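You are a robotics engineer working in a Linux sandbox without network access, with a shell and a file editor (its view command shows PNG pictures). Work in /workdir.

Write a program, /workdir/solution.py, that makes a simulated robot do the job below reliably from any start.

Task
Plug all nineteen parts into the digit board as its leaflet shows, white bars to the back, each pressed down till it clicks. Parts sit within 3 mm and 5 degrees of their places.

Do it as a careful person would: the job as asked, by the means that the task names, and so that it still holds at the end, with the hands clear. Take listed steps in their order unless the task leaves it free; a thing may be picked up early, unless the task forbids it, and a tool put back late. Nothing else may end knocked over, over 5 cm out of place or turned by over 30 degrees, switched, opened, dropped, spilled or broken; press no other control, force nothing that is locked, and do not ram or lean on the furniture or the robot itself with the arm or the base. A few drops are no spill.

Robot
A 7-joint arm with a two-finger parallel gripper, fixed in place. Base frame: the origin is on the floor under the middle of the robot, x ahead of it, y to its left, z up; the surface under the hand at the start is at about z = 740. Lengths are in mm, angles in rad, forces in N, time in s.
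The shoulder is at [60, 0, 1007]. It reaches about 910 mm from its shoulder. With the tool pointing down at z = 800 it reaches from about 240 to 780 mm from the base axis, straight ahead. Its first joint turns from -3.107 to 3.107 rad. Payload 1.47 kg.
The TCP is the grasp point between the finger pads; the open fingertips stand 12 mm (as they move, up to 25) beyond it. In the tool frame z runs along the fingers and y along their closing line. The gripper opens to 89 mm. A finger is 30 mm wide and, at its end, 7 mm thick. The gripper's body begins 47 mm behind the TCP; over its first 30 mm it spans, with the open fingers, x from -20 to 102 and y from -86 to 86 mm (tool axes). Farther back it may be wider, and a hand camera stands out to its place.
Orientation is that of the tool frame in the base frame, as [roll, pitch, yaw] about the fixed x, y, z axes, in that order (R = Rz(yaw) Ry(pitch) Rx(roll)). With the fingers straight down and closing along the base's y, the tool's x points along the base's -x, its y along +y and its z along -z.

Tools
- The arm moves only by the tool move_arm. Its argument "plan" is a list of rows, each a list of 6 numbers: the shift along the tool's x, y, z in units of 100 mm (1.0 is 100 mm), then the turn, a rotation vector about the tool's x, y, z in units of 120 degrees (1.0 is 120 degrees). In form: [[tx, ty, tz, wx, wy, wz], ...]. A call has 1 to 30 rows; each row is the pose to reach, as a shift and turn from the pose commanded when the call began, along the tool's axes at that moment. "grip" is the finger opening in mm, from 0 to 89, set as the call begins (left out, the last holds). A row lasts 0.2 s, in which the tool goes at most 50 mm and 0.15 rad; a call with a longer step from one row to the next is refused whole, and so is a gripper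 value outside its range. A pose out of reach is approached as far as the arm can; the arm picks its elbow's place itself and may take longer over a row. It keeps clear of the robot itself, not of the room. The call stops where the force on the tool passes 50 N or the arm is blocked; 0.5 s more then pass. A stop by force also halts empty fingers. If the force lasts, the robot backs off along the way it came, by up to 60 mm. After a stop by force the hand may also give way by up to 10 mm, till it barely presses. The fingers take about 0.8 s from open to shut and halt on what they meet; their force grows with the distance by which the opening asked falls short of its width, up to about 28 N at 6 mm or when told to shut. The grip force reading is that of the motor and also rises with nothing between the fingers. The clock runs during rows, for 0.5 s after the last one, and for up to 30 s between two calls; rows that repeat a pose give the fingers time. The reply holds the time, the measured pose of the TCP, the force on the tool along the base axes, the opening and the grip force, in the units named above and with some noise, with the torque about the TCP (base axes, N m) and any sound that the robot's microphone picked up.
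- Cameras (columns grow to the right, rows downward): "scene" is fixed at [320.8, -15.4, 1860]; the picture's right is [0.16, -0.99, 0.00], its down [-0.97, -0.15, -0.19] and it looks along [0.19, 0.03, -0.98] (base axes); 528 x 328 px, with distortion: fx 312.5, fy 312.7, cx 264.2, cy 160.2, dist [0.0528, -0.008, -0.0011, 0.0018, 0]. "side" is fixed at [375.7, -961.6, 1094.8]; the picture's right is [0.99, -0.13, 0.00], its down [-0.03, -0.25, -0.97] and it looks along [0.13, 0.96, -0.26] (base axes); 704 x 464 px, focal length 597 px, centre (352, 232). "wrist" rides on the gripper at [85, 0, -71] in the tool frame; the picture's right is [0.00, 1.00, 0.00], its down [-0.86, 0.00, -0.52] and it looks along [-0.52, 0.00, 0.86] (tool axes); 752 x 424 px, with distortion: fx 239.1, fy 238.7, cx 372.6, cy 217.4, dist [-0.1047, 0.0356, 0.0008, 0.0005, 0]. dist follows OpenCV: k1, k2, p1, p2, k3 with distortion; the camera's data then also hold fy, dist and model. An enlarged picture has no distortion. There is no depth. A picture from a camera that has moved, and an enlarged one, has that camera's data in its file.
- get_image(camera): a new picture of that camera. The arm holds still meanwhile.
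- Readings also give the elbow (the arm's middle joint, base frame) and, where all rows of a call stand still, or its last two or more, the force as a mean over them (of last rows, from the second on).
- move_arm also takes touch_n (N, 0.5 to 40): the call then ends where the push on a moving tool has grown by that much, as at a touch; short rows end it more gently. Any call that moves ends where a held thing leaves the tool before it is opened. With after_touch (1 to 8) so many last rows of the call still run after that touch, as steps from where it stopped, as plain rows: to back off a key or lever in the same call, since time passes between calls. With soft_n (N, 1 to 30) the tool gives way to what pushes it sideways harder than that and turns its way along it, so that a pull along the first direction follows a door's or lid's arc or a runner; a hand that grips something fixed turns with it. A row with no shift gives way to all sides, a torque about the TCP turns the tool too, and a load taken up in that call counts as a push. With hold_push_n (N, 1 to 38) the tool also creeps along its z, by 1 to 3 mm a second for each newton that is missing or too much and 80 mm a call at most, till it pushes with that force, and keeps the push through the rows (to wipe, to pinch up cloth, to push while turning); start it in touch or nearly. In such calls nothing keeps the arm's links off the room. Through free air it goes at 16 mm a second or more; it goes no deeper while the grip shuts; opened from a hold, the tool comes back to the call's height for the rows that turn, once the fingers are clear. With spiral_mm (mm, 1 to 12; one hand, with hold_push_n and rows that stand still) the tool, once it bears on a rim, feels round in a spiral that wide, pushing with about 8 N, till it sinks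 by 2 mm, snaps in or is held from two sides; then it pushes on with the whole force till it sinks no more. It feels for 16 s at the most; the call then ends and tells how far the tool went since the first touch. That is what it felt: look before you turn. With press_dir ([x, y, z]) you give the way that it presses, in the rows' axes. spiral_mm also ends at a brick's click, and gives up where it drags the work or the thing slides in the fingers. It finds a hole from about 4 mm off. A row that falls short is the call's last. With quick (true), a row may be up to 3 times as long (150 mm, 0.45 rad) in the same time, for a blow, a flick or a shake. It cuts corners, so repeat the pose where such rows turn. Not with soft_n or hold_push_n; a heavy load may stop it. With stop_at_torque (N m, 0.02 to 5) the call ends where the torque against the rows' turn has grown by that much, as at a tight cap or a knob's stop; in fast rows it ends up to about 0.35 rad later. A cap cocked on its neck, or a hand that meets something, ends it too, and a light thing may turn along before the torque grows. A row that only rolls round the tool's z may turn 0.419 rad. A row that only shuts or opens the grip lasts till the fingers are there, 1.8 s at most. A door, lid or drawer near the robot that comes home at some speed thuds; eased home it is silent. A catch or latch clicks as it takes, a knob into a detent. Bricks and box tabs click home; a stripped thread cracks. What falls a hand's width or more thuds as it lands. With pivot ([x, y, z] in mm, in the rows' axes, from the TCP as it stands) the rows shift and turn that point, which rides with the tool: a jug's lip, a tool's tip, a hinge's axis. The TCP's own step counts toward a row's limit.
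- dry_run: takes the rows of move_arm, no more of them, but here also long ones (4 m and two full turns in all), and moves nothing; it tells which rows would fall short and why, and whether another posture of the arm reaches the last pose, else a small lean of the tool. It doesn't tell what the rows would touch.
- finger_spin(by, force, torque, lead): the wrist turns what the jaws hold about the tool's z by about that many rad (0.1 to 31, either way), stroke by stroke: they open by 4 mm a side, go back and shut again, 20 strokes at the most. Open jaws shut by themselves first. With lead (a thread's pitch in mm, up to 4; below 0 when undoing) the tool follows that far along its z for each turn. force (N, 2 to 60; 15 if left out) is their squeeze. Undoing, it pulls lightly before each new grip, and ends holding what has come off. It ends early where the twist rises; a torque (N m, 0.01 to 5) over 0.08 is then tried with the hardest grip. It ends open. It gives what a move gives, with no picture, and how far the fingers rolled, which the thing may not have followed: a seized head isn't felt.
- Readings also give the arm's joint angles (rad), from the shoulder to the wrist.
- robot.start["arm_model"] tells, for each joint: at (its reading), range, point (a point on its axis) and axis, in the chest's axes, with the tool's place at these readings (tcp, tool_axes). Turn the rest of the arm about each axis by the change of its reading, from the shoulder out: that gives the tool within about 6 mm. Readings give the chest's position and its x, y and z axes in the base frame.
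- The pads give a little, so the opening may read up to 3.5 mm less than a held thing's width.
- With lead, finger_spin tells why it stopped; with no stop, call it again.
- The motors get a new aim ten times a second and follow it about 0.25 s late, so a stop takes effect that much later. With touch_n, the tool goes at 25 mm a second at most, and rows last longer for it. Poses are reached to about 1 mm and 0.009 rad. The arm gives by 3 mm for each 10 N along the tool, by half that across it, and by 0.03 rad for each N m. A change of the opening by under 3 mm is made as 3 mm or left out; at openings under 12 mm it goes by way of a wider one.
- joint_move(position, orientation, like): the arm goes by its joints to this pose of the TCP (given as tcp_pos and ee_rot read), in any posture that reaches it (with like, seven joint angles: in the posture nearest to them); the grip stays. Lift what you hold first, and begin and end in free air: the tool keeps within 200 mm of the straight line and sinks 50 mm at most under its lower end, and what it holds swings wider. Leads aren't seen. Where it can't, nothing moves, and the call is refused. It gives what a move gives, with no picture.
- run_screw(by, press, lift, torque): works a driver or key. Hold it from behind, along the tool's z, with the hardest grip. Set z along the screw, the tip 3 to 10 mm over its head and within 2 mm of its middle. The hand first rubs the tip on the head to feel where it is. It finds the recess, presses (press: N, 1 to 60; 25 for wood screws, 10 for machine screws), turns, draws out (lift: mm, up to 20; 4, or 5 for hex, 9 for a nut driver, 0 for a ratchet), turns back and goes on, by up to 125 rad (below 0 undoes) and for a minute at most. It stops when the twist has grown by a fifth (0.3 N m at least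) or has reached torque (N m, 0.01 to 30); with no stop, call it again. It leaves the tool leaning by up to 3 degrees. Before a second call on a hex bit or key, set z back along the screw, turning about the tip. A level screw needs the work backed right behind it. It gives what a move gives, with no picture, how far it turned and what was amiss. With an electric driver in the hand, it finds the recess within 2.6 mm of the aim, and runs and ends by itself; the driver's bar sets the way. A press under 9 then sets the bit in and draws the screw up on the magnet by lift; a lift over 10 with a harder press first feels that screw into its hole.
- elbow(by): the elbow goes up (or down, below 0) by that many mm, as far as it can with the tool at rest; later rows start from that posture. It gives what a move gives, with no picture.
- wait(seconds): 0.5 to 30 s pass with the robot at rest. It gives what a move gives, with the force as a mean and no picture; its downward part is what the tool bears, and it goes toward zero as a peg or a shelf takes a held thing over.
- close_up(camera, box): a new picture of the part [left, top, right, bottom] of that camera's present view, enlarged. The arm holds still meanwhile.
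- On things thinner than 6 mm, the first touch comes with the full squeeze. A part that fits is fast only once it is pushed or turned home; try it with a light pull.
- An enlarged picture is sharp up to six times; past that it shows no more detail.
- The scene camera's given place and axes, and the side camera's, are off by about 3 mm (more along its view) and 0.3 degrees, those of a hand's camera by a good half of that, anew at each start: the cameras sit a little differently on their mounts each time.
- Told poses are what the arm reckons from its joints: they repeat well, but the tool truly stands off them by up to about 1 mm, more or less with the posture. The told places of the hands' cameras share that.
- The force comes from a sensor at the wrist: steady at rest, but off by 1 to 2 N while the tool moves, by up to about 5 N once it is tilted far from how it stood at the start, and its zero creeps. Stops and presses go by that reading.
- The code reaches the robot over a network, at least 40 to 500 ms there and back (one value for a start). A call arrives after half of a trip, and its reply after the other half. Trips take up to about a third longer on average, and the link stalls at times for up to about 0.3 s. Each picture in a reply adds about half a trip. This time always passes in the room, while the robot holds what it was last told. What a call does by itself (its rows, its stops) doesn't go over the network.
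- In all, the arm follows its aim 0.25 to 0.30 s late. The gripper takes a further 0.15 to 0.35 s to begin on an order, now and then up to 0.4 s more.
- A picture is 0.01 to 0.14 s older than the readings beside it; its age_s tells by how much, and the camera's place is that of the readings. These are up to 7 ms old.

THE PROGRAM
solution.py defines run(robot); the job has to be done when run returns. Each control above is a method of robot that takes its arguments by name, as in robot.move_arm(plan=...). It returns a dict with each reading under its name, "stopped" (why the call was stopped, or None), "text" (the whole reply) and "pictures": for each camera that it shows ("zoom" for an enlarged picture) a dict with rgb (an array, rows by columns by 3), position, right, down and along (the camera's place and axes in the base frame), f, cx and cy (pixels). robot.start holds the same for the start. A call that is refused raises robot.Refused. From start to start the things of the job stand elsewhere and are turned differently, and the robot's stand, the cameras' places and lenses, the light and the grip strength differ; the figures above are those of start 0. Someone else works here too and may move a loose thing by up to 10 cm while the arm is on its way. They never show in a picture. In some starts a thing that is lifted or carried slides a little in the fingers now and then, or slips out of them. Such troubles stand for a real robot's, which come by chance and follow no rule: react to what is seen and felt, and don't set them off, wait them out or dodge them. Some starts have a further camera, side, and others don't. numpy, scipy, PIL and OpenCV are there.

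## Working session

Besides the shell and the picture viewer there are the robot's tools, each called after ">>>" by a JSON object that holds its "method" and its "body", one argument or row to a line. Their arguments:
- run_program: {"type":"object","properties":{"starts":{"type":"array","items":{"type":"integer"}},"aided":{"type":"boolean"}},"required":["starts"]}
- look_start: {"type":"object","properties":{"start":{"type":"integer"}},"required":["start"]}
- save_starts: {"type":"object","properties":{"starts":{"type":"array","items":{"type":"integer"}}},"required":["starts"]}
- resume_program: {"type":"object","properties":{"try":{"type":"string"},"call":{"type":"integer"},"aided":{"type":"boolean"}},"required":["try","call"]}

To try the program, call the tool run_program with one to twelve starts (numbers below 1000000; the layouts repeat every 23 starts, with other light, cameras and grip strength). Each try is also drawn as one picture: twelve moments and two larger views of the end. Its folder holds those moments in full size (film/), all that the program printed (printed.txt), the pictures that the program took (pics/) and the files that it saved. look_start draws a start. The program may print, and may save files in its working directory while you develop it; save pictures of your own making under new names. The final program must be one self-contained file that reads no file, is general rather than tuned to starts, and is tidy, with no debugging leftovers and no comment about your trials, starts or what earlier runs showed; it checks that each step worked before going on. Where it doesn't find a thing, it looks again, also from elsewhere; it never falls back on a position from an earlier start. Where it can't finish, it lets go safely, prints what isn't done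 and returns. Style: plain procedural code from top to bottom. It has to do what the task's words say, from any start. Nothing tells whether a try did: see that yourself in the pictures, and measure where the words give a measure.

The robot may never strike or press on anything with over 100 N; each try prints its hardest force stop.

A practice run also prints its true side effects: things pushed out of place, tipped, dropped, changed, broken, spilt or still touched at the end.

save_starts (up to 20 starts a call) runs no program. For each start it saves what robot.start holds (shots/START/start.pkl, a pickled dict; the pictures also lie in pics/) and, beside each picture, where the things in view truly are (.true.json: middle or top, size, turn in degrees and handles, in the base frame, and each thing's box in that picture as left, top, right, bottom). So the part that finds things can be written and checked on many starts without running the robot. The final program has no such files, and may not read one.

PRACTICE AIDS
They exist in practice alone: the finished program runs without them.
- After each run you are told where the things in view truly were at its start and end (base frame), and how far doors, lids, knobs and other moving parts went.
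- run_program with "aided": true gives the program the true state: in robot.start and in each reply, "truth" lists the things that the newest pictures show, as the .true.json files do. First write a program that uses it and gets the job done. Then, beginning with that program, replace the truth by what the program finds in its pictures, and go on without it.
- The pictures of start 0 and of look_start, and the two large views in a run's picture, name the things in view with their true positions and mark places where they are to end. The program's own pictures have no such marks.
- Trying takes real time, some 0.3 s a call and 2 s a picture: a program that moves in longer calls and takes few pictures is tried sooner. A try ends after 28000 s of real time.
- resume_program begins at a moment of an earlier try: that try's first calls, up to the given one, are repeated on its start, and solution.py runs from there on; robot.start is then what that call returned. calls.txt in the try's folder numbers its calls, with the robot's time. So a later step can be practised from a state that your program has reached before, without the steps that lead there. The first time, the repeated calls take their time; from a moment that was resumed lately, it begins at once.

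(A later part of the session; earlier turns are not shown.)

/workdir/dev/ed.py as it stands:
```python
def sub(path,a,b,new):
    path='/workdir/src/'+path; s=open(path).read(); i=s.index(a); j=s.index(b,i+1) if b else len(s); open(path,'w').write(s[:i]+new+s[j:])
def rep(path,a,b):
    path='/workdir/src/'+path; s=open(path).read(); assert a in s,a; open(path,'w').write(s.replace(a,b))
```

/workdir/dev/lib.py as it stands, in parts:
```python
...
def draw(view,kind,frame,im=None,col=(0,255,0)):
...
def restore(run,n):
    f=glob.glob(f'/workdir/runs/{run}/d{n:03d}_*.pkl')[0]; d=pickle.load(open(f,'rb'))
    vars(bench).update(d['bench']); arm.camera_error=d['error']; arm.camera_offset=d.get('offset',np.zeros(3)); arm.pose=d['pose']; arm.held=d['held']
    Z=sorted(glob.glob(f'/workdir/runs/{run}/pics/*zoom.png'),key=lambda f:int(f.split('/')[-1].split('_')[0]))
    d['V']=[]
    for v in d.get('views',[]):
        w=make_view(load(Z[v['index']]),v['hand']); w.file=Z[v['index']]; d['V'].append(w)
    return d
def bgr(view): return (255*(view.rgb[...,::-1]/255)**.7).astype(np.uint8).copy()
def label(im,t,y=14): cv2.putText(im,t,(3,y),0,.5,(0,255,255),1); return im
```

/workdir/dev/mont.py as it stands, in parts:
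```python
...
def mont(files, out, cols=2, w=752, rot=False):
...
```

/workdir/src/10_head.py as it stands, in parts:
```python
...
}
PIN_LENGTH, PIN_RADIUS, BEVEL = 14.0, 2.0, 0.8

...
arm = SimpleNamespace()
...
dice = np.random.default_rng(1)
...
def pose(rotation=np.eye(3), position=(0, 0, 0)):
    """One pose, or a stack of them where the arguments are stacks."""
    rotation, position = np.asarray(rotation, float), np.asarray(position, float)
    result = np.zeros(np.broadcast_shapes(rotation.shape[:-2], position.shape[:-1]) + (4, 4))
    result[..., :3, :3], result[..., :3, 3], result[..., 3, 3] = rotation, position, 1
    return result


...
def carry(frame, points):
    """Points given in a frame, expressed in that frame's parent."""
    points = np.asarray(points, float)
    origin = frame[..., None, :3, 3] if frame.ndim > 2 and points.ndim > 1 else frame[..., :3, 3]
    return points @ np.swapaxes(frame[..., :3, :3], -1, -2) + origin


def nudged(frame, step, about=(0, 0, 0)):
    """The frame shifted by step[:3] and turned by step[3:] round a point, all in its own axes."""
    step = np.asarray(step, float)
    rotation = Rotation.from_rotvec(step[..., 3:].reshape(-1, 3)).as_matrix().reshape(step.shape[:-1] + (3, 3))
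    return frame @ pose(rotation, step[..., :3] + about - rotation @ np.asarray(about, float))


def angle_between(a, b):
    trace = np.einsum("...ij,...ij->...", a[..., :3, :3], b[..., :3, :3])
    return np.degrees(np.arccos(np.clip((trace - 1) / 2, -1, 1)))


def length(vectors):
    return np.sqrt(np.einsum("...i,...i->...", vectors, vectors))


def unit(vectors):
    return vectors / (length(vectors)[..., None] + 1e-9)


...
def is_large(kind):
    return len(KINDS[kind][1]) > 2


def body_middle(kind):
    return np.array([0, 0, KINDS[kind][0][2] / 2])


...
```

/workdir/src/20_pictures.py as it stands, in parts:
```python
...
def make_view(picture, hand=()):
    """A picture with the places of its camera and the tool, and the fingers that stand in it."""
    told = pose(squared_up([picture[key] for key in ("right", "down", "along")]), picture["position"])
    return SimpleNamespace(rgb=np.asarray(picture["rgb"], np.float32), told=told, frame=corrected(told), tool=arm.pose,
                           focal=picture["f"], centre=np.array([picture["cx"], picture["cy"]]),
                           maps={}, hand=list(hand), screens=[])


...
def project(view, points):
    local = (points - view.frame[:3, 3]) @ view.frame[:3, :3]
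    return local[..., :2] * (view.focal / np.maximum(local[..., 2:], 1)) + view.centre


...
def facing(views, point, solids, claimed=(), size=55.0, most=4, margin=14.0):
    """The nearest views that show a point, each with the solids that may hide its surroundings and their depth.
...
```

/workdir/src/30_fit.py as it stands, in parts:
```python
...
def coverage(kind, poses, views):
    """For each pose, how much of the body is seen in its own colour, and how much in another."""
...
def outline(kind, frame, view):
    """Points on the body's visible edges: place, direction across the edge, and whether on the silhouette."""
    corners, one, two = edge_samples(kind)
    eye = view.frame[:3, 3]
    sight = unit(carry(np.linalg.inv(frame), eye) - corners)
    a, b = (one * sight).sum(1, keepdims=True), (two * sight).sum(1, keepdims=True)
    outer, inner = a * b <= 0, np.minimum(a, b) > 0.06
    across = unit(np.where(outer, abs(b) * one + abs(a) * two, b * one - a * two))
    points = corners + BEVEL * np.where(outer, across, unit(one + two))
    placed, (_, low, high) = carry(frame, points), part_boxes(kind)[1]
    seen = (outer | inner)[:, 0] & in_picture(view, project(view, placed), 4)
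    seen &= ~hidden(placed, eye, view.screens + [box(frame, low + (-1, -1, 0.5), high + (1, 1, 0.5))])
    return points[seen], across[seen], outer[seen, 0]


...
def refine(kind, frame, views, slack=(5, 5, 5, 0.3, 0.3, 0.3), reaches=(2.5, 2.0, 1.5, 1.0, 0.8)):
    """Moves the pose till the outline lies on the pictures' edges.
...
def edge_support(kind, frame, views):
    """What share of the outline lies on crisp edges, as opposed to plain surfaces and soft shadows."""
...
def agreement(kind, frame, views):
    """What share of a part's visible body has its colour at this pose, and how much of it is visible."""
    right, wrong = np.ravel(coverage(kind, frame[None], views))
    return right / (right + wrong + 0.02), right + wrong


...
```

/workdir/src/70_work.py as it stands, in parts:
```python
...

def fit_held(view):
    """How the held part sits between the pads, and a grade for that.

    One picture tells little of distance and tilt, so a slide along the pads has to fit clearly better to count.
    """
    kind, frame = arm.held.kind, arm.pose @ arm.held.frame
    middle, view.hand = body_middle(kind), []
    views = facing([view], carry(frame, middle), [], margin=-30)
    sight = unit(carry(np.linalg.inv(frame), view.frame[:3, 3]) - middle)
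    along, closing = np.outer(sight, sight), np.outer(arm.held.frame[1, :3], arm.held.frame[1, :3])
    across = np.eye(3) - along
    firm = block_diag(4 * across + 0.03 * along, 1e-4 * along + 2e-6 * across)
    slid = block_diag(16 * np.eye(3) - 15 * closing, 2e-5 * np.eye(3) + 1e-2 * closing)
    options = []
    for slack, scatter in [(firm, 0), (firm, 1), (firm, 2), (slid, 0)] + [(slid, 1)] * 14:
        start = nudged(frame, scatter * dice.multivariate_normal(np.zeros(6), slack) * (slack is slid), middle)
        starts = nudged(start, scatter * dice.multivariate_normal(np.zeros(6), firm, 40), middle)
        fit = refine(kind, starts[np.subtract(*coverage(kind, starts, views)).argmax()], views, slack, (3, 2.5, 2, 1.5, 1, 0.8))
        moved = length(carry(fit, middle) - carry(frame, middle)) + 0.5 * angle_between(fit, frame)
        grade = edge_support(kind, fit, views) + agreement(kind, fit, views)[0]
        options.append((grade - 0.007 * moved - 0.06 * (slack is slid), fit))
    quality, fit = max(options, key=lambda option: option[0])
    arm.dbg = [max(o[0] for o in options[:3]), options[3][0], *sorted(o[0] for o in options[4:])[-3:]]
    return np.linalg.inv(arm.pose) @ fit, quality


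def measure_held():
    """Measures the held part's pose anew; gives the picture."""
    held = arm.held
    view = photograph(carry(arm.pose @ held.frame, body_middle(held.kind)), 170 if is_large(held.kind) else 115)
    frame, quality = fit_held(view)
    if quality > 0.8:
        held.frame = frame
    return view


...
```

View /tmp/o.png

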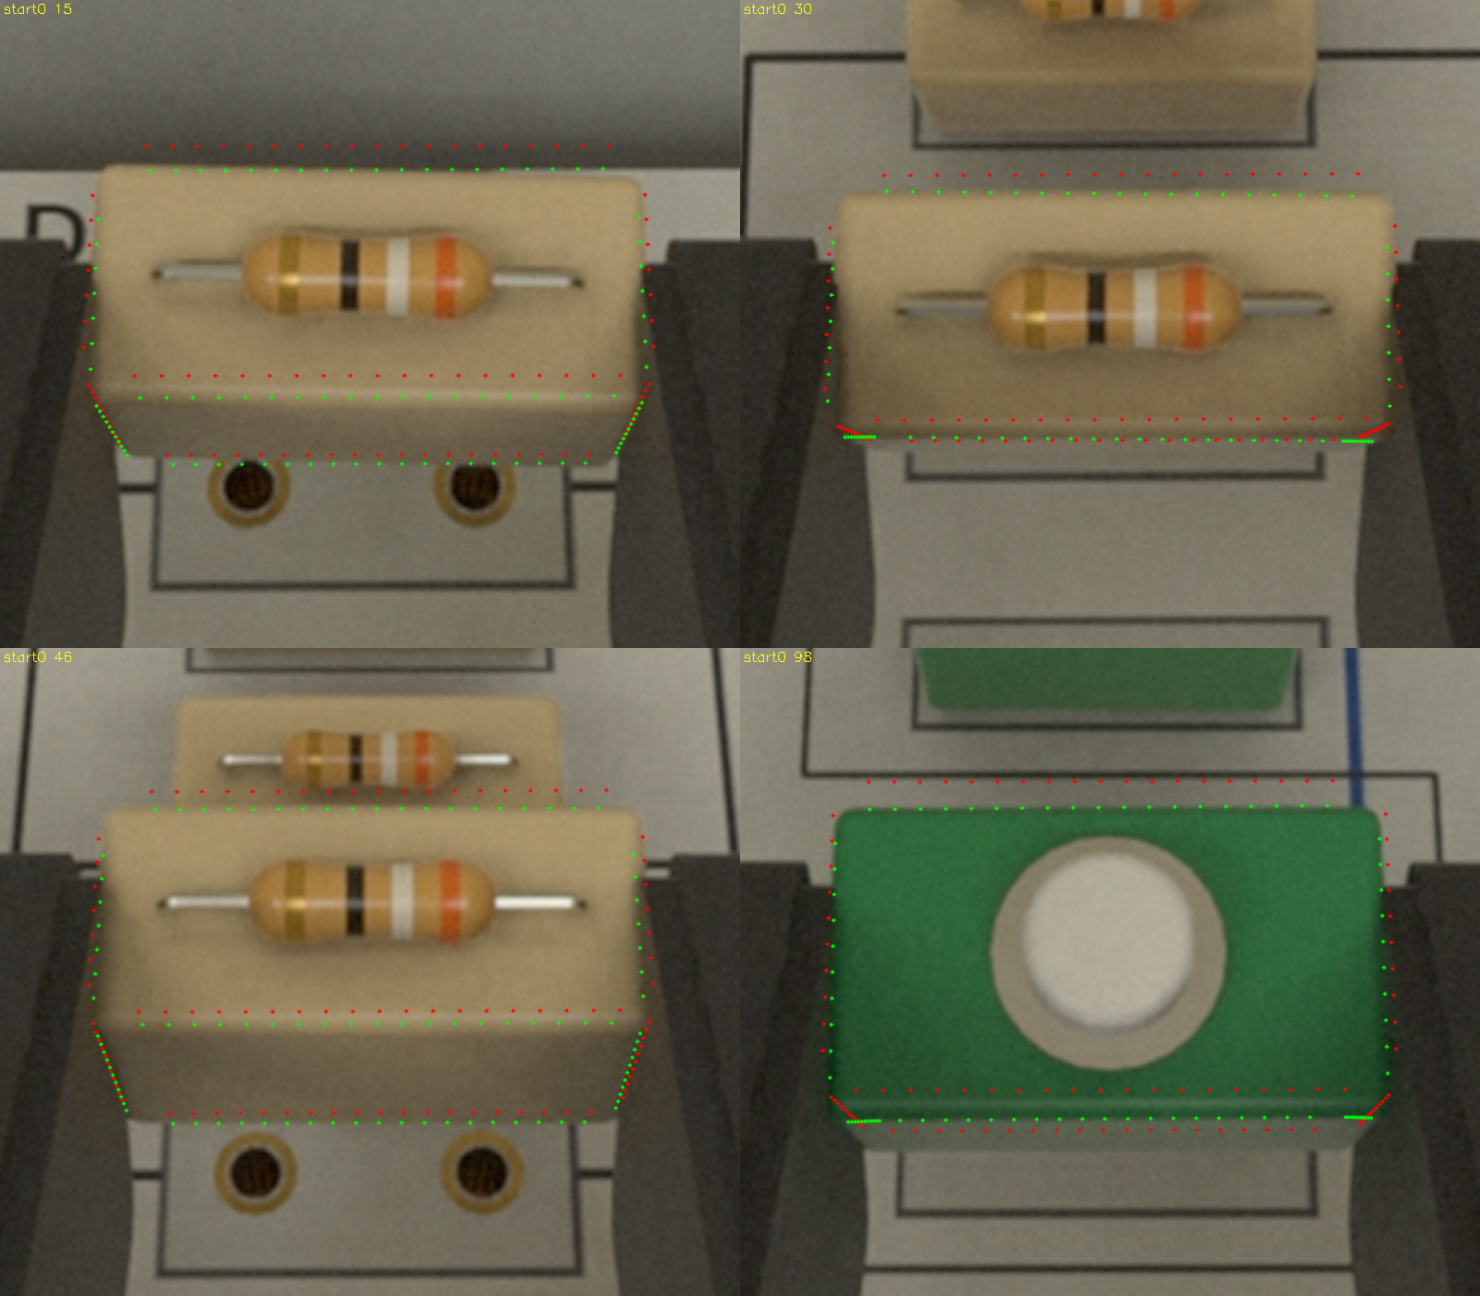

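```bash
cd /workdir/dev; cp -r ../src /workdir/dev/src_018; python3 - <<'E'
from ed import *
rep('10_head.py','PIN_LENGTH, PIN_RADIUS, BEVEL = 14.0, 2.0, 0.8','PIN_LENGTH, PIN_RADIUS, BEVEL = 14.0, 2.0, 1.2')
rep('20_pictures.py','maps={}, hand=list(hand), screens=[])','maps={}, hand=list(hand), screens=[], grazing=0.0, rim=0.0)')
rep('30_fit.py','''    points = corners + BEVEL * np.where(outer, across, unit(one + two))
''','''    points = corners + np.where(outer, (BEVEL - view.rim) * across, BEVEL * unit(one + two))
    grazed = ((a > 0) & (a < view.grazing)) | ((b > 0) & (b < view.grazing))
''')
rep('30_fit.py','seen = (outer | inner)[:, 0] &','seen = ((outer | inner) & ~grazed)[:, 0] &')
sub('70_work.py','def fit_held','def measure_held','''def fit_held(view):
    """How the held part sits between the pads, and a grade for that.

    One picture tells little of distance and tilt, so a slide along the pads has to fit clearly better to count.
    Faces seen at a grazing angle mirror the board, and the rounded edges fade into the dark fingers.
    """
    kind, frame = arm.held.kind, arm.pose @ arm.held.frame
    middle, view.hand, view.grazing, view.rim = body_middle(kind), [], 0.2, 0.3
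    views = facing([view], carry(frame, middle), [], margin=-30)
    sight = unit(carry(np.linalg.inv(frame), view.frame[:3, 3]) - middle)
    along, closing = np.outer(sight, sight), np.outer(arm.held.frame[1, :3], arm.held.frame[1, :3])
    sideways = block_diag(np.eye(3) - along, np.zeros((3, 3)))
    slack = block_diag(4 * np.eye(3) - 3.7 * along, 1e-4 * along + 1e-5 * np.eye(3) + 3e-5 * closing)
    options = []
    for depth, tilt in product((0, -4, 4), (0, -0.07, 0.07, -0.16, 0.16)):
        start = nudged(frame, np.r_[depth * sight, tilt * arm.held.frame[1, :3]], middle)
        starts = nudged(start, dice.normal(size=(150, 6)) @ sideways * np.linspace(0, 5, 150)[:, None], middle)
        fit = refine(kind, starts[np.subtract(*coverage(kind, starts, views)).argmax()], views, slack, (2.5, 2, 1.5, 1, 0.8))
        grade = edge_support(kind, fit, views) + agreement(kind, fit, views)[0]
        options.append((grade - 0.012 * abs(depth) - 0.025 * angle_between(fit, frame), fit))
    quality, fit = max(options, key=lambda option: option[0])
    arm.dbg = [options[0][0], quality]
    return np.linalg.inv(arm.pose) @ fit, quality


''')
E
cat > h8.py <<'E'
from lib import *
ims=[]
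for spec in sys.argv[1:]:
  run,_,ns=spec.partition(':')
  al=[int(f.split('/d')[-1][:3]) for f in sorted(glob.glob(f'/workdir/runs/{run}/d*_held.pkl'))]
  ns=[n for n in al if n-1 not in al] if not ns else list(map(int,ns.split(',')))
  for n in ns:
    d=restore(run,n); v=d['V'][0]; h=arm.held; was=h.frame
    h.frame=old=d['old']
    t=time.time(); h.frame=fit_held(v)[0]; f=arm.pose@h.frame; D=np.linalg.inv(old)@h.frame; W=np.linalg.inv(old)@was
    c=carry(np.linalg.inv(arm.pose@old),v.frame[:3,3])
    print(run[4:],n,h.kind,'slant %.0f'%np.degrees(np.arctan2(c[0],c[2]-10)),carry(D,[0,0,-14.])+[0,0,14],np.degrees(Rotation.from_matrix(D[:3,:3]).as_rotvec()),np.array(arm.dbg),'was',carry(W,[0,0,-14.])+[0,0,14],np.degrees(Rotation.from_matrix(W[:3,:3]).as_rotvec())[1].round(1),round(time.time()-t,2))
    im=bgr(v); v.grazing=0; draw(v,h.kind,f,im)
    c=project(v,carry(f,[0,0,10.])); im=cv2.getRectSubPix(im,(300,240),(float(np.clip(c[0],150,600)),float(np.clip(c[1],120,304)))) if not is_large(h.kind) else im[:,150:600]
    ims.append(label(im.copy(),f'{run[4:]} {n}'))
mont(ims[:30],'/tmp/o.png',3 if len(ims)<10 else 5,450 if len(ims)<10 else 300)
E
OMP_NUM_THREADS=1 python3 h8.py 018_start0 018_start5 018_start6
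```

```text
start0 4 display slant -1 [-0.52 -1.46 -0.82] [-3.33 -0.09  0.08] [1.56 1.57] was [-0.75  0.72 -1.58] -0.2 0.38
start0 10 decoder slant 0 [-0.58  1.01 -0.56] [ 0.03  0.   -0.06] [1.89 1.89] was [-0.6   1.3  -2.54] 0.0 0.34
start0 15 beige slant -16 [-0.89 -0.01 -0.28] [ 0.09  0.01 -0.32] [1.66 1.66] was [ 0.53 -0.13 -3.18] -1.5 0.32
start0 25 beige slant -16 [-0.92  0.12 -0.17] [-0.02  0.31  0.05] [1.73 1.73] was [-0.74 -0.41 -0.8 ] 0.1 0.34
start0 30 beige slant -6 [ 1.31 -0.01  0.24] [ 0.01 -4.02 -0.09] [1.51 1.59] was [ 0.94  0.41 -2.73] -2.8 0.26
start0 41 beige slant -16 [-0.86  0.3   0.04] [0.01 0.27 0.01] [1.73 1.73] was [-0.45  0.28 -3.27] 1.1 0.3
start0 46 beige slant -20 [-0.84 -0.06 -0.41] [-0.01  0.23  0.  ] [1.73 1.73] was [ 0.2   0.07 -3.36] 0.3 0.31
start0 57 beige slant 20 [ 1.41  0.02 -0.57] [-0.04 -0.17 -0.1 ] [1.75 1.75] was [ 0.03  0.06 -4.53] -0.3 0.3
start0 62 beige slant 21 [ 2.68  0.29 -4.28] [-0.02 -4.05 -0.04] [1.49 1.56] was [ 1.31  0.36 -7.28] -3.4 0.3
start0 65 beige slant -20 [0.71 0.33 0.19] [ 0.04  0.02 -0.12] [1.62 1.62] was [ 3.    0.12 -4.69] -0.9 0.31
start0 75 beige slant -76 [ 5.73 -9.42  3.58] [ 0.15  0.01 -0.04] [1.06 1.16] was [ 1.82 -4.91 11.49] 1.6 0.27
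start0 79 beige slant -79 [-0.02  0.29 -0.42] [ 0.08  0.01 -0.01] [1.51 1.51] was [ 0.2   0.54 -1.1 ] 6.3 0.28
start0 84 beige slant -80 [-0.37  1.88 -1.94] [ 0.11  0.01 -0.02] [1.61 1.61] was [ 0.16  1.71 -2.65] 5.8 0.3
start0 90 green slant -15 [ 0.83 -0.23 -0.39] [ 0.06 -4.01 -0.2 ] [1.55 1.55] was [-1.56 -0.19 -0.3 ] 0.1 0.32
start0 98 green slant 10 [ 1.12 -0.07 -0.25] [-0.    0.01 -0.  ] [1.6 1.6] was [-2.73  0.13 -2.8 ] 6.4 0.34
start0 106 green slant 14 [-2.83 -0.11 -3.4 ] [0.   4.02 0.01] [1.55 1.55] was [-0.05 -0.15 -3.91] -0.7 0.3
start0 111 green slant -10 [ 3.97 -0.01  0.67] [ 0.03 -9.18 -0.13] [1.54 1.57] was [ 2.87 -0.02 -2.24] -6.4 0.28
start0 122 green slant -19 [-0.6   0.07 -0.31] [ 0.04  0.28 -0.14] [1.72 1.72] was [ 0.27 -0.12 -3.27] 0.6 0.3
start0 196 blue slant -6 [1.51 0.05 0.4 ] [ 0.02 -4.04 -0.14] [1.61 1.69] was [ 1.37  0.38 -2.32] -3.3 0.28
start5 7 display slant 39 [-0.53  0.01  1.3 ] [-0.46 -0.03 -0.5 ] [1.53 1.53] was [-1.19 -0.09  0.46] -0.2 0.36
start5 13 decoder slant 39 [-1.2   0.26  0.15] [ 0.03 -0.29  0.03] [1.86 1.86] was [-2.35  0.36 -1.38] -0.5 0.61
start5 19 beige slant -16 [-0.43 -0.37 -3.69] [ 0.01  0.32 -0.1 ] [1.46 1.5 ] was [ 7.15  0.21 -0.69] -13.1 0.33
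start5 30 beige slant -20 [-0.93 -0.15 -0.35] [-0.01  0.17  0.01] [1.68 1.68] was [-0.22 -0.06 -4.08] 1.3 0.3
start5 35 beige slant -89 [-0.28 -0.15 -0.29] [ 0.09  0.01 -0.  ] [1.19 1.19] was [ 5.67 -0.47 -0.12] -6.1 0.28
start5 41 beige slant -16 [-2.63  0.52  0.03] [ 0.03  4.19 -0.15] [1.42 1.45] was [-0.94  0.92 -0.34] -0.1 0.31
start5 48 beige slant -11 [-1.04  0.46 -0.31] [ 0.01 -0.   -0.06] [1.58 1.58] was [-1.09  0.39 -3.69] 1.0 0.29
start5 58 beige slant -11 [-0.96  0.08 -0.2 ] [ 0.03 -0.   -0.16] [1.57 1.57] was [-0.81 -0.22 -4.02] 0.8 0.32
start5 63 beige slant -98 [0.15 0.28 1.86] [-0.01  0.   -0.  ] [1.39 1.39] was [4.1  0.65 2.31] -3.5 0.32
start5 72 beige slant 21 [ 3.19 -0.46 -0.8 ] [ 0.   -3.85 -0.01] [1.42 1.45] was [ 0.85 -0.42 -7.26] -3.8 0.47
start5 77 beige slant -20 [-0.71 -0.04 -0.51] [-0.03  0.19  0.08] [1.64 1.64] was [-0.72 -0.57 -0.05] -0.3 0.31
start5 87 beige slant -21 [-0.73  0.01 -0.33] [ 0.02  0.07 -0.07] [1.63 1.63] was [ 0.02 -0.23 -3.98] 1.0 0.29
start5 96 beige slant -21 [-0.72  0.24 -4.04] [-0.06  0.23  0.15] [1.51 1.52] was [-0.18  0.01 -6.32] 0.9 0.44
start5 109 beige slant -21 [-1.58  0.41 -0.75] [ 0.04  0.09 -0.09] [1.61 1.61] was [-0.13  0.43 -5.44] 0.7 0.3
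start5 116 green slant -10 [ 3.54 -0.08 -0.02] [ 0.   -9.17 -0.02] [1.57 1.58] was [ 2.3  -0.13 -4.24] -5.7 0.28
start5 123 green slant 10 [ 1.66 -0.05 -0.58] [-0.01  0.01 -0.04] [1.58 1.58] was [-1.96 -0.14 -4.3 ] 5.5 0.47
start5 132 green slant -10 [-1.19  0.24 -0.42] [-0.01 -0.01  0.06] [1.6 1.6] was [ 2.5   0.17 -3.19] -6.0 0.3
start5 139 green slant -10 [-0.85  0.06 -0.38] [ 0.   -0.01 -0.  ] [1.6 1.6] was [ 2.78  0.19 -3.59] -5.7 0.25
start5 146 green slant -10 [-1.43  0.11 -0.23] [ 0.   -0.01  0.  ] [1.6 1.6] was [ 2.02  0.03 -3.01] -5.6 0.49
start5 154 green slant -10 [-1.26  0.14 -0.47] [ 0.03 -0.01 -0.14] [1.59 1.59] was [ 2.33 -0.01 -3.63] -5.7 0.28
start5 161 green slant 10 [-0.37  0.13 -3.74] [-0.    0.01  0.  ] [1.53 1.56] was [-3.9   0.23 -5.17] 6.4 0.27
start5 168 green slant 10 [ 1.22 -0.02 -0.39] [-0.02  0.01 -0.11] [1.59 1.59] was [-2.5   0.02 -3.2 ] 6.1 0.28
start5 177 green slant -10 [-0.68  0.04 -0.32] [ 0.01 -0.01 -0.07] [1.6 1.6] was [ 2.92  0.03 -2.95] -6.0 0.44
start5 186 green slant -10 [ 1.64  0.13 -3.71] [-0.   -0.01  0.02] [1.41 1.55] was [ 5.46  0.26 -5.45] -6.7 0.3
start5 191 green slant 12 [ 3.65 -0.05 -0.56] [0.   0.01 0.  ] [1.22 1.22] was [-1.34  0.1  -2.52] 6.8 0.37
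start5 198 green slant -15 [ 1.12  0.1  -3.74] [ 0.01  0.08 -0.02] [1.58 1.7 ] was [-0.98  0.03 -6.19] 4.8 0.49
start5 207 green slant -10 [-1.53 -0.04 -0.66] [ 0.01 -0.01 -0.05] [1.59 1.59] was [ 2.18  0.04 -4.48] -5.6 0.33
start6 4 display slant 0 [-0.79 -1.08 -2.67] [-3.65 -0.01 -0.04] [1.27 1.33] was [-1.03 -0.03 -2.49] -0.2 0.75
start6 11 decoder slant -0 [-0.17  1.56  0.54] [2.93 0.16 0.18] [1.78 1.8 ] was [-0.1  -0.32 -1.21] 0.1 0.6
start6 16 beige slant -78 [ 4.06  0.54 -0.26] [-0.18  0.01  0.04] [1.43 1.46] was [0.19 0.19 1.14] 0.1 0.45
start6 21 beige slant 16 [ 0.69  0.64 -0.05] [ 0.04 -0.29  0.11] [1.74 1.74] was [ 0.12  0.29 -3.14] -0.7 0.36
start6 28 beige slant -16 [-0.31 -0.28 -0.  ] [-0.04  0.34  0.14] [1.68 1.68] was [ 0.47 -0.17 -3.08] 0.5 0.55
start6 33 beige slant -16 [-0.69  0.11 -0.09] [-0.02  0.35  0.07] [1.7 1.7] was [ 0.38  0.06 -2.76] -0.5 0.6
start6 38 beige slant -21 [-0.74 -0.29 -0.1 ] [ 0.02  0.28 -0.06] [1.72 1.72] was [ 0.58 -0.25 -4.09] 0.6 0.46
start6 47 beige slant 21 [ 0.53 -0.24  0.  ] [ 0.07 -0.32  0.18] [1.75 1.75] was [-0.55 -0.08 -2.34] 0.0 0.29
start6 52 beige slant -21 [-0.96 -0.16 -0.24] [-0.03  0.28  0.05] [1.68 1.68] was [ 0.38 -0.48 -4.48] 0.8 0.33
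start6 59 beige slant -79 [-0.1   0.78 -0.99] [-0.15  0.    0.03] [1.47 1.47] was [ 1.26  0.38 -2.23] 7.5 0.31
start6 72 beige slant 79 [ 0.04  0.06 -0.97] [-0.02 -0.01 -0.  ] [1.53 1.53] was [ 0.07  0.04 -0.52] -0.0 0.27
start6 79 green slant 11 [-0.24  1.01 -0.05] [0.12 0.01 0.63] [1.56 1.56] was [-4.8   1.1  -2.97] 7.4 0.31
start6 86 green slant 25 [-0.03 -0.09  0.11] [-0.   -0.03  0.  ] [1.68 1.68] was [-0.54 -0.2  -2.93] -2.9 0.34
start6 95 green slant -11 [-0.58 -0.62 -0.17] [-0.03 -0.01  0.19] [1.6 1.6] was [ 3.58 -0.73 -2.86] -6.9 0.3
start6 104 green slant 11 [ 0.85 -0.59 -0.26] [0.   0.01 0.02] [1.58 1.58] was [-3.04 -0.42 -2.89] 6.4 0.46
start6 113 green slant -10 [-0.11 -0.09 -0.18] [-0.01 -0.01  0.06] [1.6 1.6] was [ 3.92  0.15 -2.84] -6.7 0.47
start6 121 green slant -10 [ 3.62 -0.17  0.24] [-0.04 -4.01  0.18] [1.39 1.44] was [ 5.1  -0.19 -3.27] -6.7 0.44
start6 128 green slant -10 [-0.69 -0.03 -0.29] [-0.   -0.01  0.03] [1.57 1.57] was [ 3.45 -0.06 -2.98] -6.8 0.27
start6 135 green slant -17 [-0.44 -0.28 -0.01] [-0.01  0.37  0.01] [1.77 1.77] was [-0.05 -0.22 -0.26] -0.1 0.43
start6 140 green slant -19 [-0.73 -0.6  -0.31] [-0.05  0.34  0.1 ] [1.77 1.77] was [ 0.17 -0.62 -3.6 ] 0.8 0.36
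start6 209 blue slant -6 [ 1.84 -0.03  0.3 ] [-0.01 -4.03  0.06] [1.6  1.67] was [ 1.66  0.15 -2.68] -3.1 0.51
```

```bash
cd /workdir/dev; python3 - <<'E'
from ed import *
sub('70_work.py','def fit_held','def measure_held','''def fit_held(view):
    """How the held part sits between the pads, and a grade for that.

    Faces seen at a grazing angle mirror the board and are left out; with none in full view the tilt is taken as known.
    """
    kind, frame = arm.held.kind, arm.pose @ arm.held.frame
    middle, view.hand, view.grazing, view.rim = body_middle(kind), [], 0.2, 0.3
    views = facing([view], carry(frame, middle), [], margin=-30)
    sight = unit(carry(np.linalg.inv(frame), view.frame[:3, 3]) - middle)
    along, closing = np.outer(sight, sight), np.outer(arm.held.frame[1, :3], arm.held.frame[1, :3])
    slack = block_diag(4 * np.eye(3), 1e-4 * along + 1e-5 * np.eye(3) + 4e-4 * closing * (abs(sight).max() < 0.96))
    options = []
    for depth in (0, 0, -4, 4):
        starts = nudged(frame, np.pad(depth * sight + dice.normal(size=(300, 3)) @ (np.eye(3) - along) * np.linspace(0, 5, 300)[:, None], ((0, 0), (0, 3))), middle)
        fit = refine(kind, starts[np.subtract(*coverage(kind, starts, views)).argmax()], views, slack, (2.5, 2, 1.5, 1, 0.8))
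        grade = edge_support(kind, fit, views) + agreement(kind, fit, views)[0]
        options.append((grade - 0.01 * length(carry(fit, middle) - carry(frame, middle)), fit))
    quality, fit = max(options, key=lambda option: option[0])
    arm.dbg = [options[0][0], quality]
    return np.linalg.inv(arm.pose) @ fit, quality


''')
E
OMP_NUM_THREADS=1 python3 h8.py 018_start0 018_start5 018_start6 | cut -c1-110
```

```text
start0 4 display slant -1 [-0.55 -0.79 -0.93] [-2.04 -0.04  0.05] [1.61 1.61] was [-0.75  0.72 -1.58] -0.2 0.1
start0 10 decoder slant 0 [-0.59  0.99 -0.62] [ 0.01  0.   -0.06] [1.54 1.88] was [-0.6   1.3  -2.54] 0.0 0.14
start0 15 beige slant -16 [-0.83  0.07  0.3 ] [ 0.11 -0.51 -0.41] [1.68 1.71] was [ 0.53 -0.13 -3.18] -1.5 0.2
start0 25 beige slant -16 [-0.91  0.07  0.21] [-0.01  0.07  0.05] [1.71 1.71] was [-0.74 -0.41 -0.8 ] 0.1 0.12
start0 30 beige slant -6 [-0.26 -0.22 -2.85] [-0.   -0.    0.03] [1.51 1.51] was [ 0.94  0.41 -2.73] -2.8 0.11
start0 41 beige slant -16 [-1.29  0.37  1.79] [-0.01  0.06  0.01] [1.71 1.72] was [-0.45  0.28 -3.27] 1.1 0.15
start0 46 beige slant -20 [-1.03 -0.08 -0.82] [ 0.03  0.96 -0.08] [1.69 1.69] was [ 0.2   0.07 -3.36] 0.3 0.13
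start0 57 beige slant 20 [ 1.54 -0.17 -1.14] [-0.08 -0.86 -0.22] [1.7 1.7] was [ 0.03  0.06 -4.53] -0.3 0.14
start0 62 beige slant 21 [ 2.84  0.6  -1.67] [-0.   -2.41 -0.01] [1.6 1.6] was [ 1.31  0.36 -7.28] -3.4 0.14
start0 65 beige slant -20 [ 1.13  0.31 -1.82] [ 0.05  0.68 -0.14] [1.58 1.59] was [ 3.    0.12 -4.69] -0.9 0.1
start0 75 beige slant -76 [ 2.32 -9.32  4.6 ] [ 0.17  0.01 -0.04] [0.98 0.98] was [ 1.82 -4.91 11.49] 1.6 0.13
start0 79 beige slant -79 [ 1.09  0.25 -0.73] [ 0.06 -0.   -0.01] [1.5  1.53] was [ 0.2   0.54 -1.1 ] 6.3 0.15
start0 84 beige slant -80 [-1.33  1.87 -1.67] [ 0.09  0.   -0.02] [1.54 1.56] was [ 0.16  1.71 -2.65] 5.8 0.11
start0 90 green slant -15 [-0.92 -0.21 -1.54] [ 0.05 -0.   -0.17] [1.55 1.55] was [-1.56 -0.19 -0.3 ] 0.1 0.11
start0 98 green slant 10 [ 0.83 -0.16 -1.37] [0.   0.   0.01] [1.59 1.6 ] was [-2.73  0.13 -2.8 ] 6.4 0.15
start0 106 green slant 14 [ 0.06 -0.04 -1.46] [0.01 0.01 0.04] [1.55 1.59] was [-0.05 -0.15 -3.91] -0.7 0.12
start0 111 green slant -10 [-0.65  0.02 -1.06] [ 0.02 -0.   -0.09] [1.53 1.56] was [ 2.87 -0.02 -2.24] -6.4 0.
start0 122 green slant -19 [-0.95  0.09 -0.06] [ 0.06  0.87 -0.17] [1.71 1.76] was [ 0.27 -0.12 -3.27] 0.6 0.1
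start0 196 blue slant -6 [-0.58  0.04  0.31] [ 0.02 -0.   -0.17] [1.6 1.6] was [ 1.37  0.38 -2.32] -3.3 0.11
start5 7 display slant 39 [-0.3   0.02  1.29] [-0.55 -0.36 -0.61] [1.52 1.54] was [-1.19 -0.09  0.46] -0.2 0.1
start5 13 decoder slant 39 [-1.    0.25  0.26] [ 0.03 -0.69  0.02] [1.89 1.89] was [-2.35  0.36 -1.38] -0.5 0.
start5 19 beige slant -16 [-0.91 -0.22  0.61] [ 0.01  0.02 -0.07] [1.56 1.56] was [ 7.15  0.21 -0.69] -13.1 0.
start5 30 beige slant -20 [-1.75 -0.15  0.2 ] [ 0.03  1.35 -0.08] [1.64 1.66] was [-0.22 -0.06 -4.08] 1.3 0.16
start5 35 beige slant -89 [-1.16 -0.16 -0.35] [ 0.07  0.   -0.  ] [1.15 1.16] was [ 5.67 -0.47 -0.12] -6.1 0.1
start5 41 beige slant -16 [-1.47  0.76  2.24] [ 0.08  0.01 -0.3 ] [1.41 1.5 ] was [-0.94  0.92 -0.34] -0.1 0.1
start5 48 beige slant -11 [-0.75  0.59 -1.5 ] [ 0.02 -0.   -0.12] [1.6 1.6] was [-1.09  0.39 -3.69] 1.0 0.12
start5 58 beige slant -11 [-0.73 -0.21 -1.17] [ 0.02 -0.   -0.09] [1.57 1.57] was [-0.81 -0.22 -4.02] 0.8 0.12
start5 63 beige slant -98 [2.39 0.16 2.36] [-0.04  0.   -0.  ] [1.35 1.39] was [4.1  0.65 2.31] -3.5 0.13
start5 72 beige slant 21 [ 1.6  -0.33 -2.78] [ 0.02 -2.21  0.06] [1.53 1.53] was [ 0.85 -0.42 -7.26] -3.8 0.14
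start5 77 beige slant -20 [-1.42  0.14  0.21] [-0.    1.   -0.01] [1.59 1.61] was [-0.72 -0.57 -0.05] -0.3 0.1
start5 87 beige slant -21 [-1.32  0.03 -0.57] [ 0.03  1.26 -0.07] [1.6 1.6] was [ 0.02 -0.23 -3.98] 1.0 0.15
start5 96 beige slant -21 [-2.11  0.16 -0.81] [ 0.02  0.79 -0.04] [1.53 1.55] was [-0.18  0.01 -6.32] 0.9 0.15
start5 109 beige slant -21 [-1.39  0.46 -2.39] [ 0.02  1.03 -0.07] [1.62 1.63] was [-0.13  0.43 -5.44] 0.7 0.1
start5 116 green slant -10 [-1.21 -0.06 -1.43] [-0. -0. -0.] [1.58 1.58] was [ 2.3  -0.13 -4.24] -5.7 0.14
start5 123 green slant 10 [ 1.44 -0.06 -1.45] [-0.01  0.   -0.03] [1.58 1.58] was [-1.96 -0.14 -4.3 ] 5.5 0.11
start5 132 green slant -10 [-0.84  0.28 -1.81] [-0.01 -0.    0.07] [1.59 1.59] was [ 2.5   0.17 -3.19] -6.0 0.
start5 139 green slant -10 [-0.69  0.08 -1.02] [-0.   -0.    0.02] [1.59 1.59] was [ 2.78  0.19 -3.59] -5.7 0.
start5 146 green slant -10 [-1.21  0.16 -1.08] [ 0.   -0.    0.01] [1.59 1.6 ] was [ 2.02  0.03 -3.01] -5.6 0.
start5 154 green slant -10 [-0.85  0.19 -2.08] [ 0.02 -0.   -0.11] [1.59 1.59] was [ 2.33 -0.01 -3.63] -5.7 0.
start5 161 green slant 10 [ 0.04  0.17 -2.21] [-0.    0.   -0.01] [1.57 1.57] was [-3.9   0.23 -5.17] 6.4 0.1
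start5 168 green slant 10 [ 0.86 -0.06 -1.77] [-0.01  0.   -0.05] [1.59 1.59] was [-2.5   0.02 -3.2 ] 6.1 0.11
start5 177 green slant -10 [-0.29  0.05 -1.83] [ 0.01 -0.   -0.05] [1.6 1.6] was [ 2.92  0.03 -2.95] -6.0 0.1
start5 186 green slant -10 [ 1.31  0.12 -2.53] [-0.   -0.    0.01] [1.56 1.56] was [ 5.46  0.26 -5.45] -6.7 0.
start5 191 green slant 12 [ 3.81 -0.09  0.16] [-0.01  0.   -0.03] [1.21 1.21] was [-1.34  0.1  -2.52] 6.8 0.1
start5 198 green slant -15 [ 0.95  0.09 -2.75] [ 0.    0.02 -0.01] [1.72 1.73] was [-0.98  0.03 -6.19] 4.8 0.1
start5 207 green slant -10 [-1.07  0.03 -2.47] [ 0. -0.  0.] [1.58 1.59] was [ 2.18  0.04 -4.48] -5.6 0.1
start6 4 display slant 0 [-1.07 -0.97 -0.71] [-2.36  0.07 -0.15] [1.06 1.53] was [-1.03 -0.03 -2.49] -0.2 0.12
start6 11 decoder slant -0 [-0.1   0.62  0.22] [1.32 0.03 0.02] [1.85 1.87] was [-0.1  -0.32 -1.21] 0.1 0.15
start6 16 beige slant -78 [-0.85  0.11  1.13] [-0.28 -0.    0.06] [1.4  1.47] was [0.19 0.19 1.14] 0.1 0.11
start6 21 beige slant 16 [0.99 0.69 1.31] [ 0.06 -0.07  0.18] [1.72 1.75] was [ 0.12  0.29 -3.14] -0.7 0.15
start6 28 beige slant -16 [-0.02 -0.27 -0.49] [-0.04  0.08  0.14] [1.7 1.7] was [ 0.47 -0.17 -3.08] 0.5 0.14
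start6 33 beige slant -16 [-0.95  0.07 -0.44] [-0.03  1.11  0.1 ] [1.69 1.71] was [ 0.38  0.06 -2.76] -0.5 0.1
start6 38 beige slant -21 [-0.95 -0.28 -0.4 ] [-0.01  0.93  0.02] [1.67 1.67] was [ 0.58 -0.25 -4.09] 0.6 0.13
start6 47 beige slant 21 [ 0.68 -0.25 -0.64] [ 0.04 -1.15  0.13] [1.68 1.69] was [-0.55 -0.08 -2.34] 0.0 0.14
start6 52 beige slant -21 [-1.05 -0.42 -1.23] [-0.01  1.22  0.02] [1.66 1.67] was [ 0.38 -0.48 -4.48] 0.8 0.14
start6 59 beige slant -79 [ 0.16  0.81 -1.07] [-0.12  0.    0.03] [1.51 1.51] was [ 1.26  0.38 -2.23] 7.5 0.13
start6 72 beige slant 79 [-2.02 -0.11 -1.56] [-0.03 -0.   -0.  ] [1.53 1.53] was [ 0.07  0.04 -0.52] -0.0 0.13
start6 79 green slant 11 [-0.48  1.03 -0.93] [0.12 0.   0.58] [1.57 1.58] was [-4.8   1.1  -2.97] 7.4 0.11
start6 86 green slant 25 [ 0.74 -0.11  0.34] [-0.03 -2.22 -0.04] [1.77 1.78] was [-0.54 -0.2  -2.93] -2.9 0.2
start6 95 green slant -11 [-0.26 -0.6  -1.37] [-0.03 -0.    0.17] [1.59 1.6 ] was [ 3.58 -0.73 -2.86] -6.9 0.1
start6 104 green slant 11 [ 0.63 -0.58 -1.08] [0.01 0.   0.02] [1.57 1.57] was [-3.04 -0.42 -2.89] 6.4 0.11
start6 113 green slant -10 [-0.24 -0.09  0.29] [-0.01 -0.    0.06] [1.57 1.59] was [ 3.92  0.15 -2.84] -6.7 0.
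start6 121 green slant -10 [ 1.77 -0.23 -0.93] [-0.03  0.    0.19] [1.44 1.44] was [ 5.1  -0.19 -3.27] -6.7 0.
start6 128 green slant -10 [-0.55 -0.01 -0.82] [-0.01 -0.    0.04] [1.57 1.57] was [ 3.45 -0.06 -2.98] -6.8 0.
start6 135 green slant -17 [-0.96 -0.27 -0.07] [ 0.01  1.43 -0.05] [1.78 1.78] was [-0.05 -0.22 -0.26] -0.1 0.
start6 140 green slant -19 [-1.15 -0.59 -0.18] [-0.04  1.1   0.1 ] [1.75 1.75] was [ 0.17 -0.62 -3.6 ] 0.8 0.2
start6 209 blue slant -6 [-0.02 -0.03 -1.12] [-0.01 -0.    0.05] [1.6  1.61] was [ 1.66  0.15 -2.68] -3.1 0.15
```

```bash
cd /workdir/dev; python3 - <<'E'
from ed import *
sub('70_work.py','def fit_held','def measure_held','''def fit_held(view):
    """How the held part sits between the pads, and a grade for that.

    Faces seen at a grazing angle mirror the board and are left out; with only one in full view the tilt is taken as known.
    """
    kind, frame = arm.held.kind, arm.pose @ arm.held.frame
    middle, view.hand, view.grazing, view.rim = body_middle(kind), [], 0.2, 0.3
    views = facing([view], carry(frame, middle), [], margin=-30)
    sight = unit(carry(np.linalg.inv(frame), view.frame[:3, 3]) - middle)
    along, closing = np.outer(sight, sight), np.outer(arm.held.frame[1, :3], arm.held.frame[1, :3])
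    tilting = 2e-4 * (abs(sight).max() < 0.96 and not is_large(kind))
    slack = block_diag(4 * np.eye(3) - 3.3 * along, 1e-4 * along + 1e-5 * np.eye(3) + tilting * closing)
    options = []
    for depth in (0, 0, 0, -3, 3):
        shifts = depth * sight + dice.normal(size=(300, 3)) @ (np.eye(3) - along) * np.linspace(0, 5, 300)[:, None]
        starts = frame @ pose(position=shifts)
        fit = refine(kind, starts[np.subtract(*coverage(kind, starts, views)).argmax()], views, slack, (2.5, 2, 1.5, 1, 0.8))
        grade = edge_support(kind, fit, views) + agreement(kind, fit, views)[0]
        options.append((grade - 0.012 * length(carry(fit, middle) - carry(frame, middle)), fit))
    quality, fit = max(options, key=lambda option: option[0])
    arm.dbg = [options[0][0], quality]
    return np.linalg.inv(arm.pose) @ fit, quality


''')
E
OMP_NUM_THREADS=1 python3 h8.py 018_start0:4,10,15,30,62,65,90,98,196 018_start5:7,19,41,72,96,109,161,186,191,198 018_start6:4,11,21,86,121 | cut -c1-110
```

```text
start0 4 display slant -1 [-0.77  0.34 -0.19] [-0.09 -0.09  0.18] [1.52 1.53] was [-0.75  0.72 -1.58] -0.2 0.1
start0 10 decoder slant 0 [-0.56  1.   -0.36] [ 0.01  0.01 -0.1 ] [1.87 1.88] was [-0.6   1.3  -2.54] 0.0 0.13
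start0 15 beige slant -16 [-0.82  0.03 -0.21] [ 0.11 -0.18 -0.36] [1.67 1.68] was [ 0.53 -0.13 -3.18] -1.5 0.1
start0 30 beige slant -6 [-0.25 -0.17 -2.86] [-0.   -0.    0.01] [1.49 1.51] was [ 0.94  0.41 -2.73] -2.8 0.09
start0 62 beige slant 21 [ 2.38  0.45 -1.07] [-0.02 -1.11 -0.07] [1.59 1.59] was [ 1.31  0.36 -7.28] -3.4 0.12
start0 65 beige slant -20 [ 0.74  0.4  -0.  ] [ 0.03  0.12 -0.13] [1.6  1.61] was [ 3.    0.12 -4.69] -0.9 0.1
start0 90 green slant -15 [-1.23 -0.24 -0.64] [ 0.05 -0.   -0.17] [1.54 1.54] was [-1.56 -0.19 -0.3 ] 0.1 0.09
start0 98 green slant 10 [ 1.1  -0.09 -0.33] [-0.  0. -0.] [1.59 1.59] was [-2.73  0.13 -2.8 ] 6.4 0.11
start0 196 blue slant -6 [-0.54  0.04  0.08] [ 0.02 -0.   -0.16] [1.61 1.61] was [ 1.37  0.38 -2.32] -3.3 0.12
start5 7 display slant 39 [-0.42  0.03  1.43] [-0.47 -0.01 -0.5 ] [1.52 1.52] was [-1.19 -0.09  0.46] -0.2 0.1
start5 19 beige slant -16 [-0.94 -0.23 -0.35] [ 0.04  0.03 -0.19] [1.45 1.46] was [ 7.15  0.21 -0.69] -13.1 0.
start5 41 beige slant -16 [-1.65  0.91  2.91] [ 0.03  0.03 -0.11] [1.4  1.48] was [-0.94  0.92 -0.34] -0.1 0.1
start5 72 beige slant 21 [ 2.15 -0.69 -0.63] [-0.04 -1.38 -0.1 ] [1.55 1.55] was [ 0.85 -0.42 -7.26] -3.8 0.13
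start5 96 beige slant -21 [-1.94  0.04 -1.15] [ 0.01  0.69 -0.01] [1.58 1.58] was [-0.18  0.01 -6.32] 0.9 0.13
start5 109 beige slant -21 [-1.62  0.58 -1.11] [ 0.03  0.56 -0.09] [1.64 1.64] was [-0.13  0.43 -5.44] 0.7 0.1
start5 161 green slant 10 [-0.16  0.15 -2.96] [0.   0.   0.01] [1.54 1.56] was [-3.9   0.23 -5.17] 6.4 0.11
start5 186 green slant -10 [ 1.47  0.13 -3.04] [-0.   -0.    0.02] [1.52 1.55] was [ 5.46  0.26 -5.45] -6.7 0.
start5 191 green slant 12 [ 4.08 -0.27  1.95] [-0.   -0.   -0.02] [1.14 1.24] was [-1.34  0.1  -2.52] 6.8 0.13
start5 198 green slant -15 [ 1.05  0.11 -3.32] [ 0.01  0.02 -0.02] [1.64 1.72] was [-0.98  0.03 -6.19] 4.8 0.1
start6 4 display slant 0 [-1.03 -0.02 -1.4 ] [-0.1   0.04 -0.07] [1.41 1.41] was [-1.03 -0.03 -2.49] -0.2 0.13
start6 11 decoder slant -0 [-0.11  0.05 -0.02] [0.01 0.06 0.04] [1.78 1.78] was [-0.1  -0.32 -1.21] 0.1 0.17
start6 21 beige slant 16 [0.62 0.55 0.13] [ 0.04 -0.07  0.09] [1.75 1.76] was [ 0.12  0.29 -3.14] -0.7 0.15
start6 86 green slant 25 [ 0.16 -0.08 -0.85] [ 0.02 -2.    0.05] [1.74 1.78] was [-0.54 -0.2  -2.93] -2.9 0.13
start6 121 green slant -10 [ 1.58 -0.21 -0.23] [-0.03  0.    0.2 ] [1.42 1.42] was [ 5.1  -0.19 -3.27] -6.7 0.
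```

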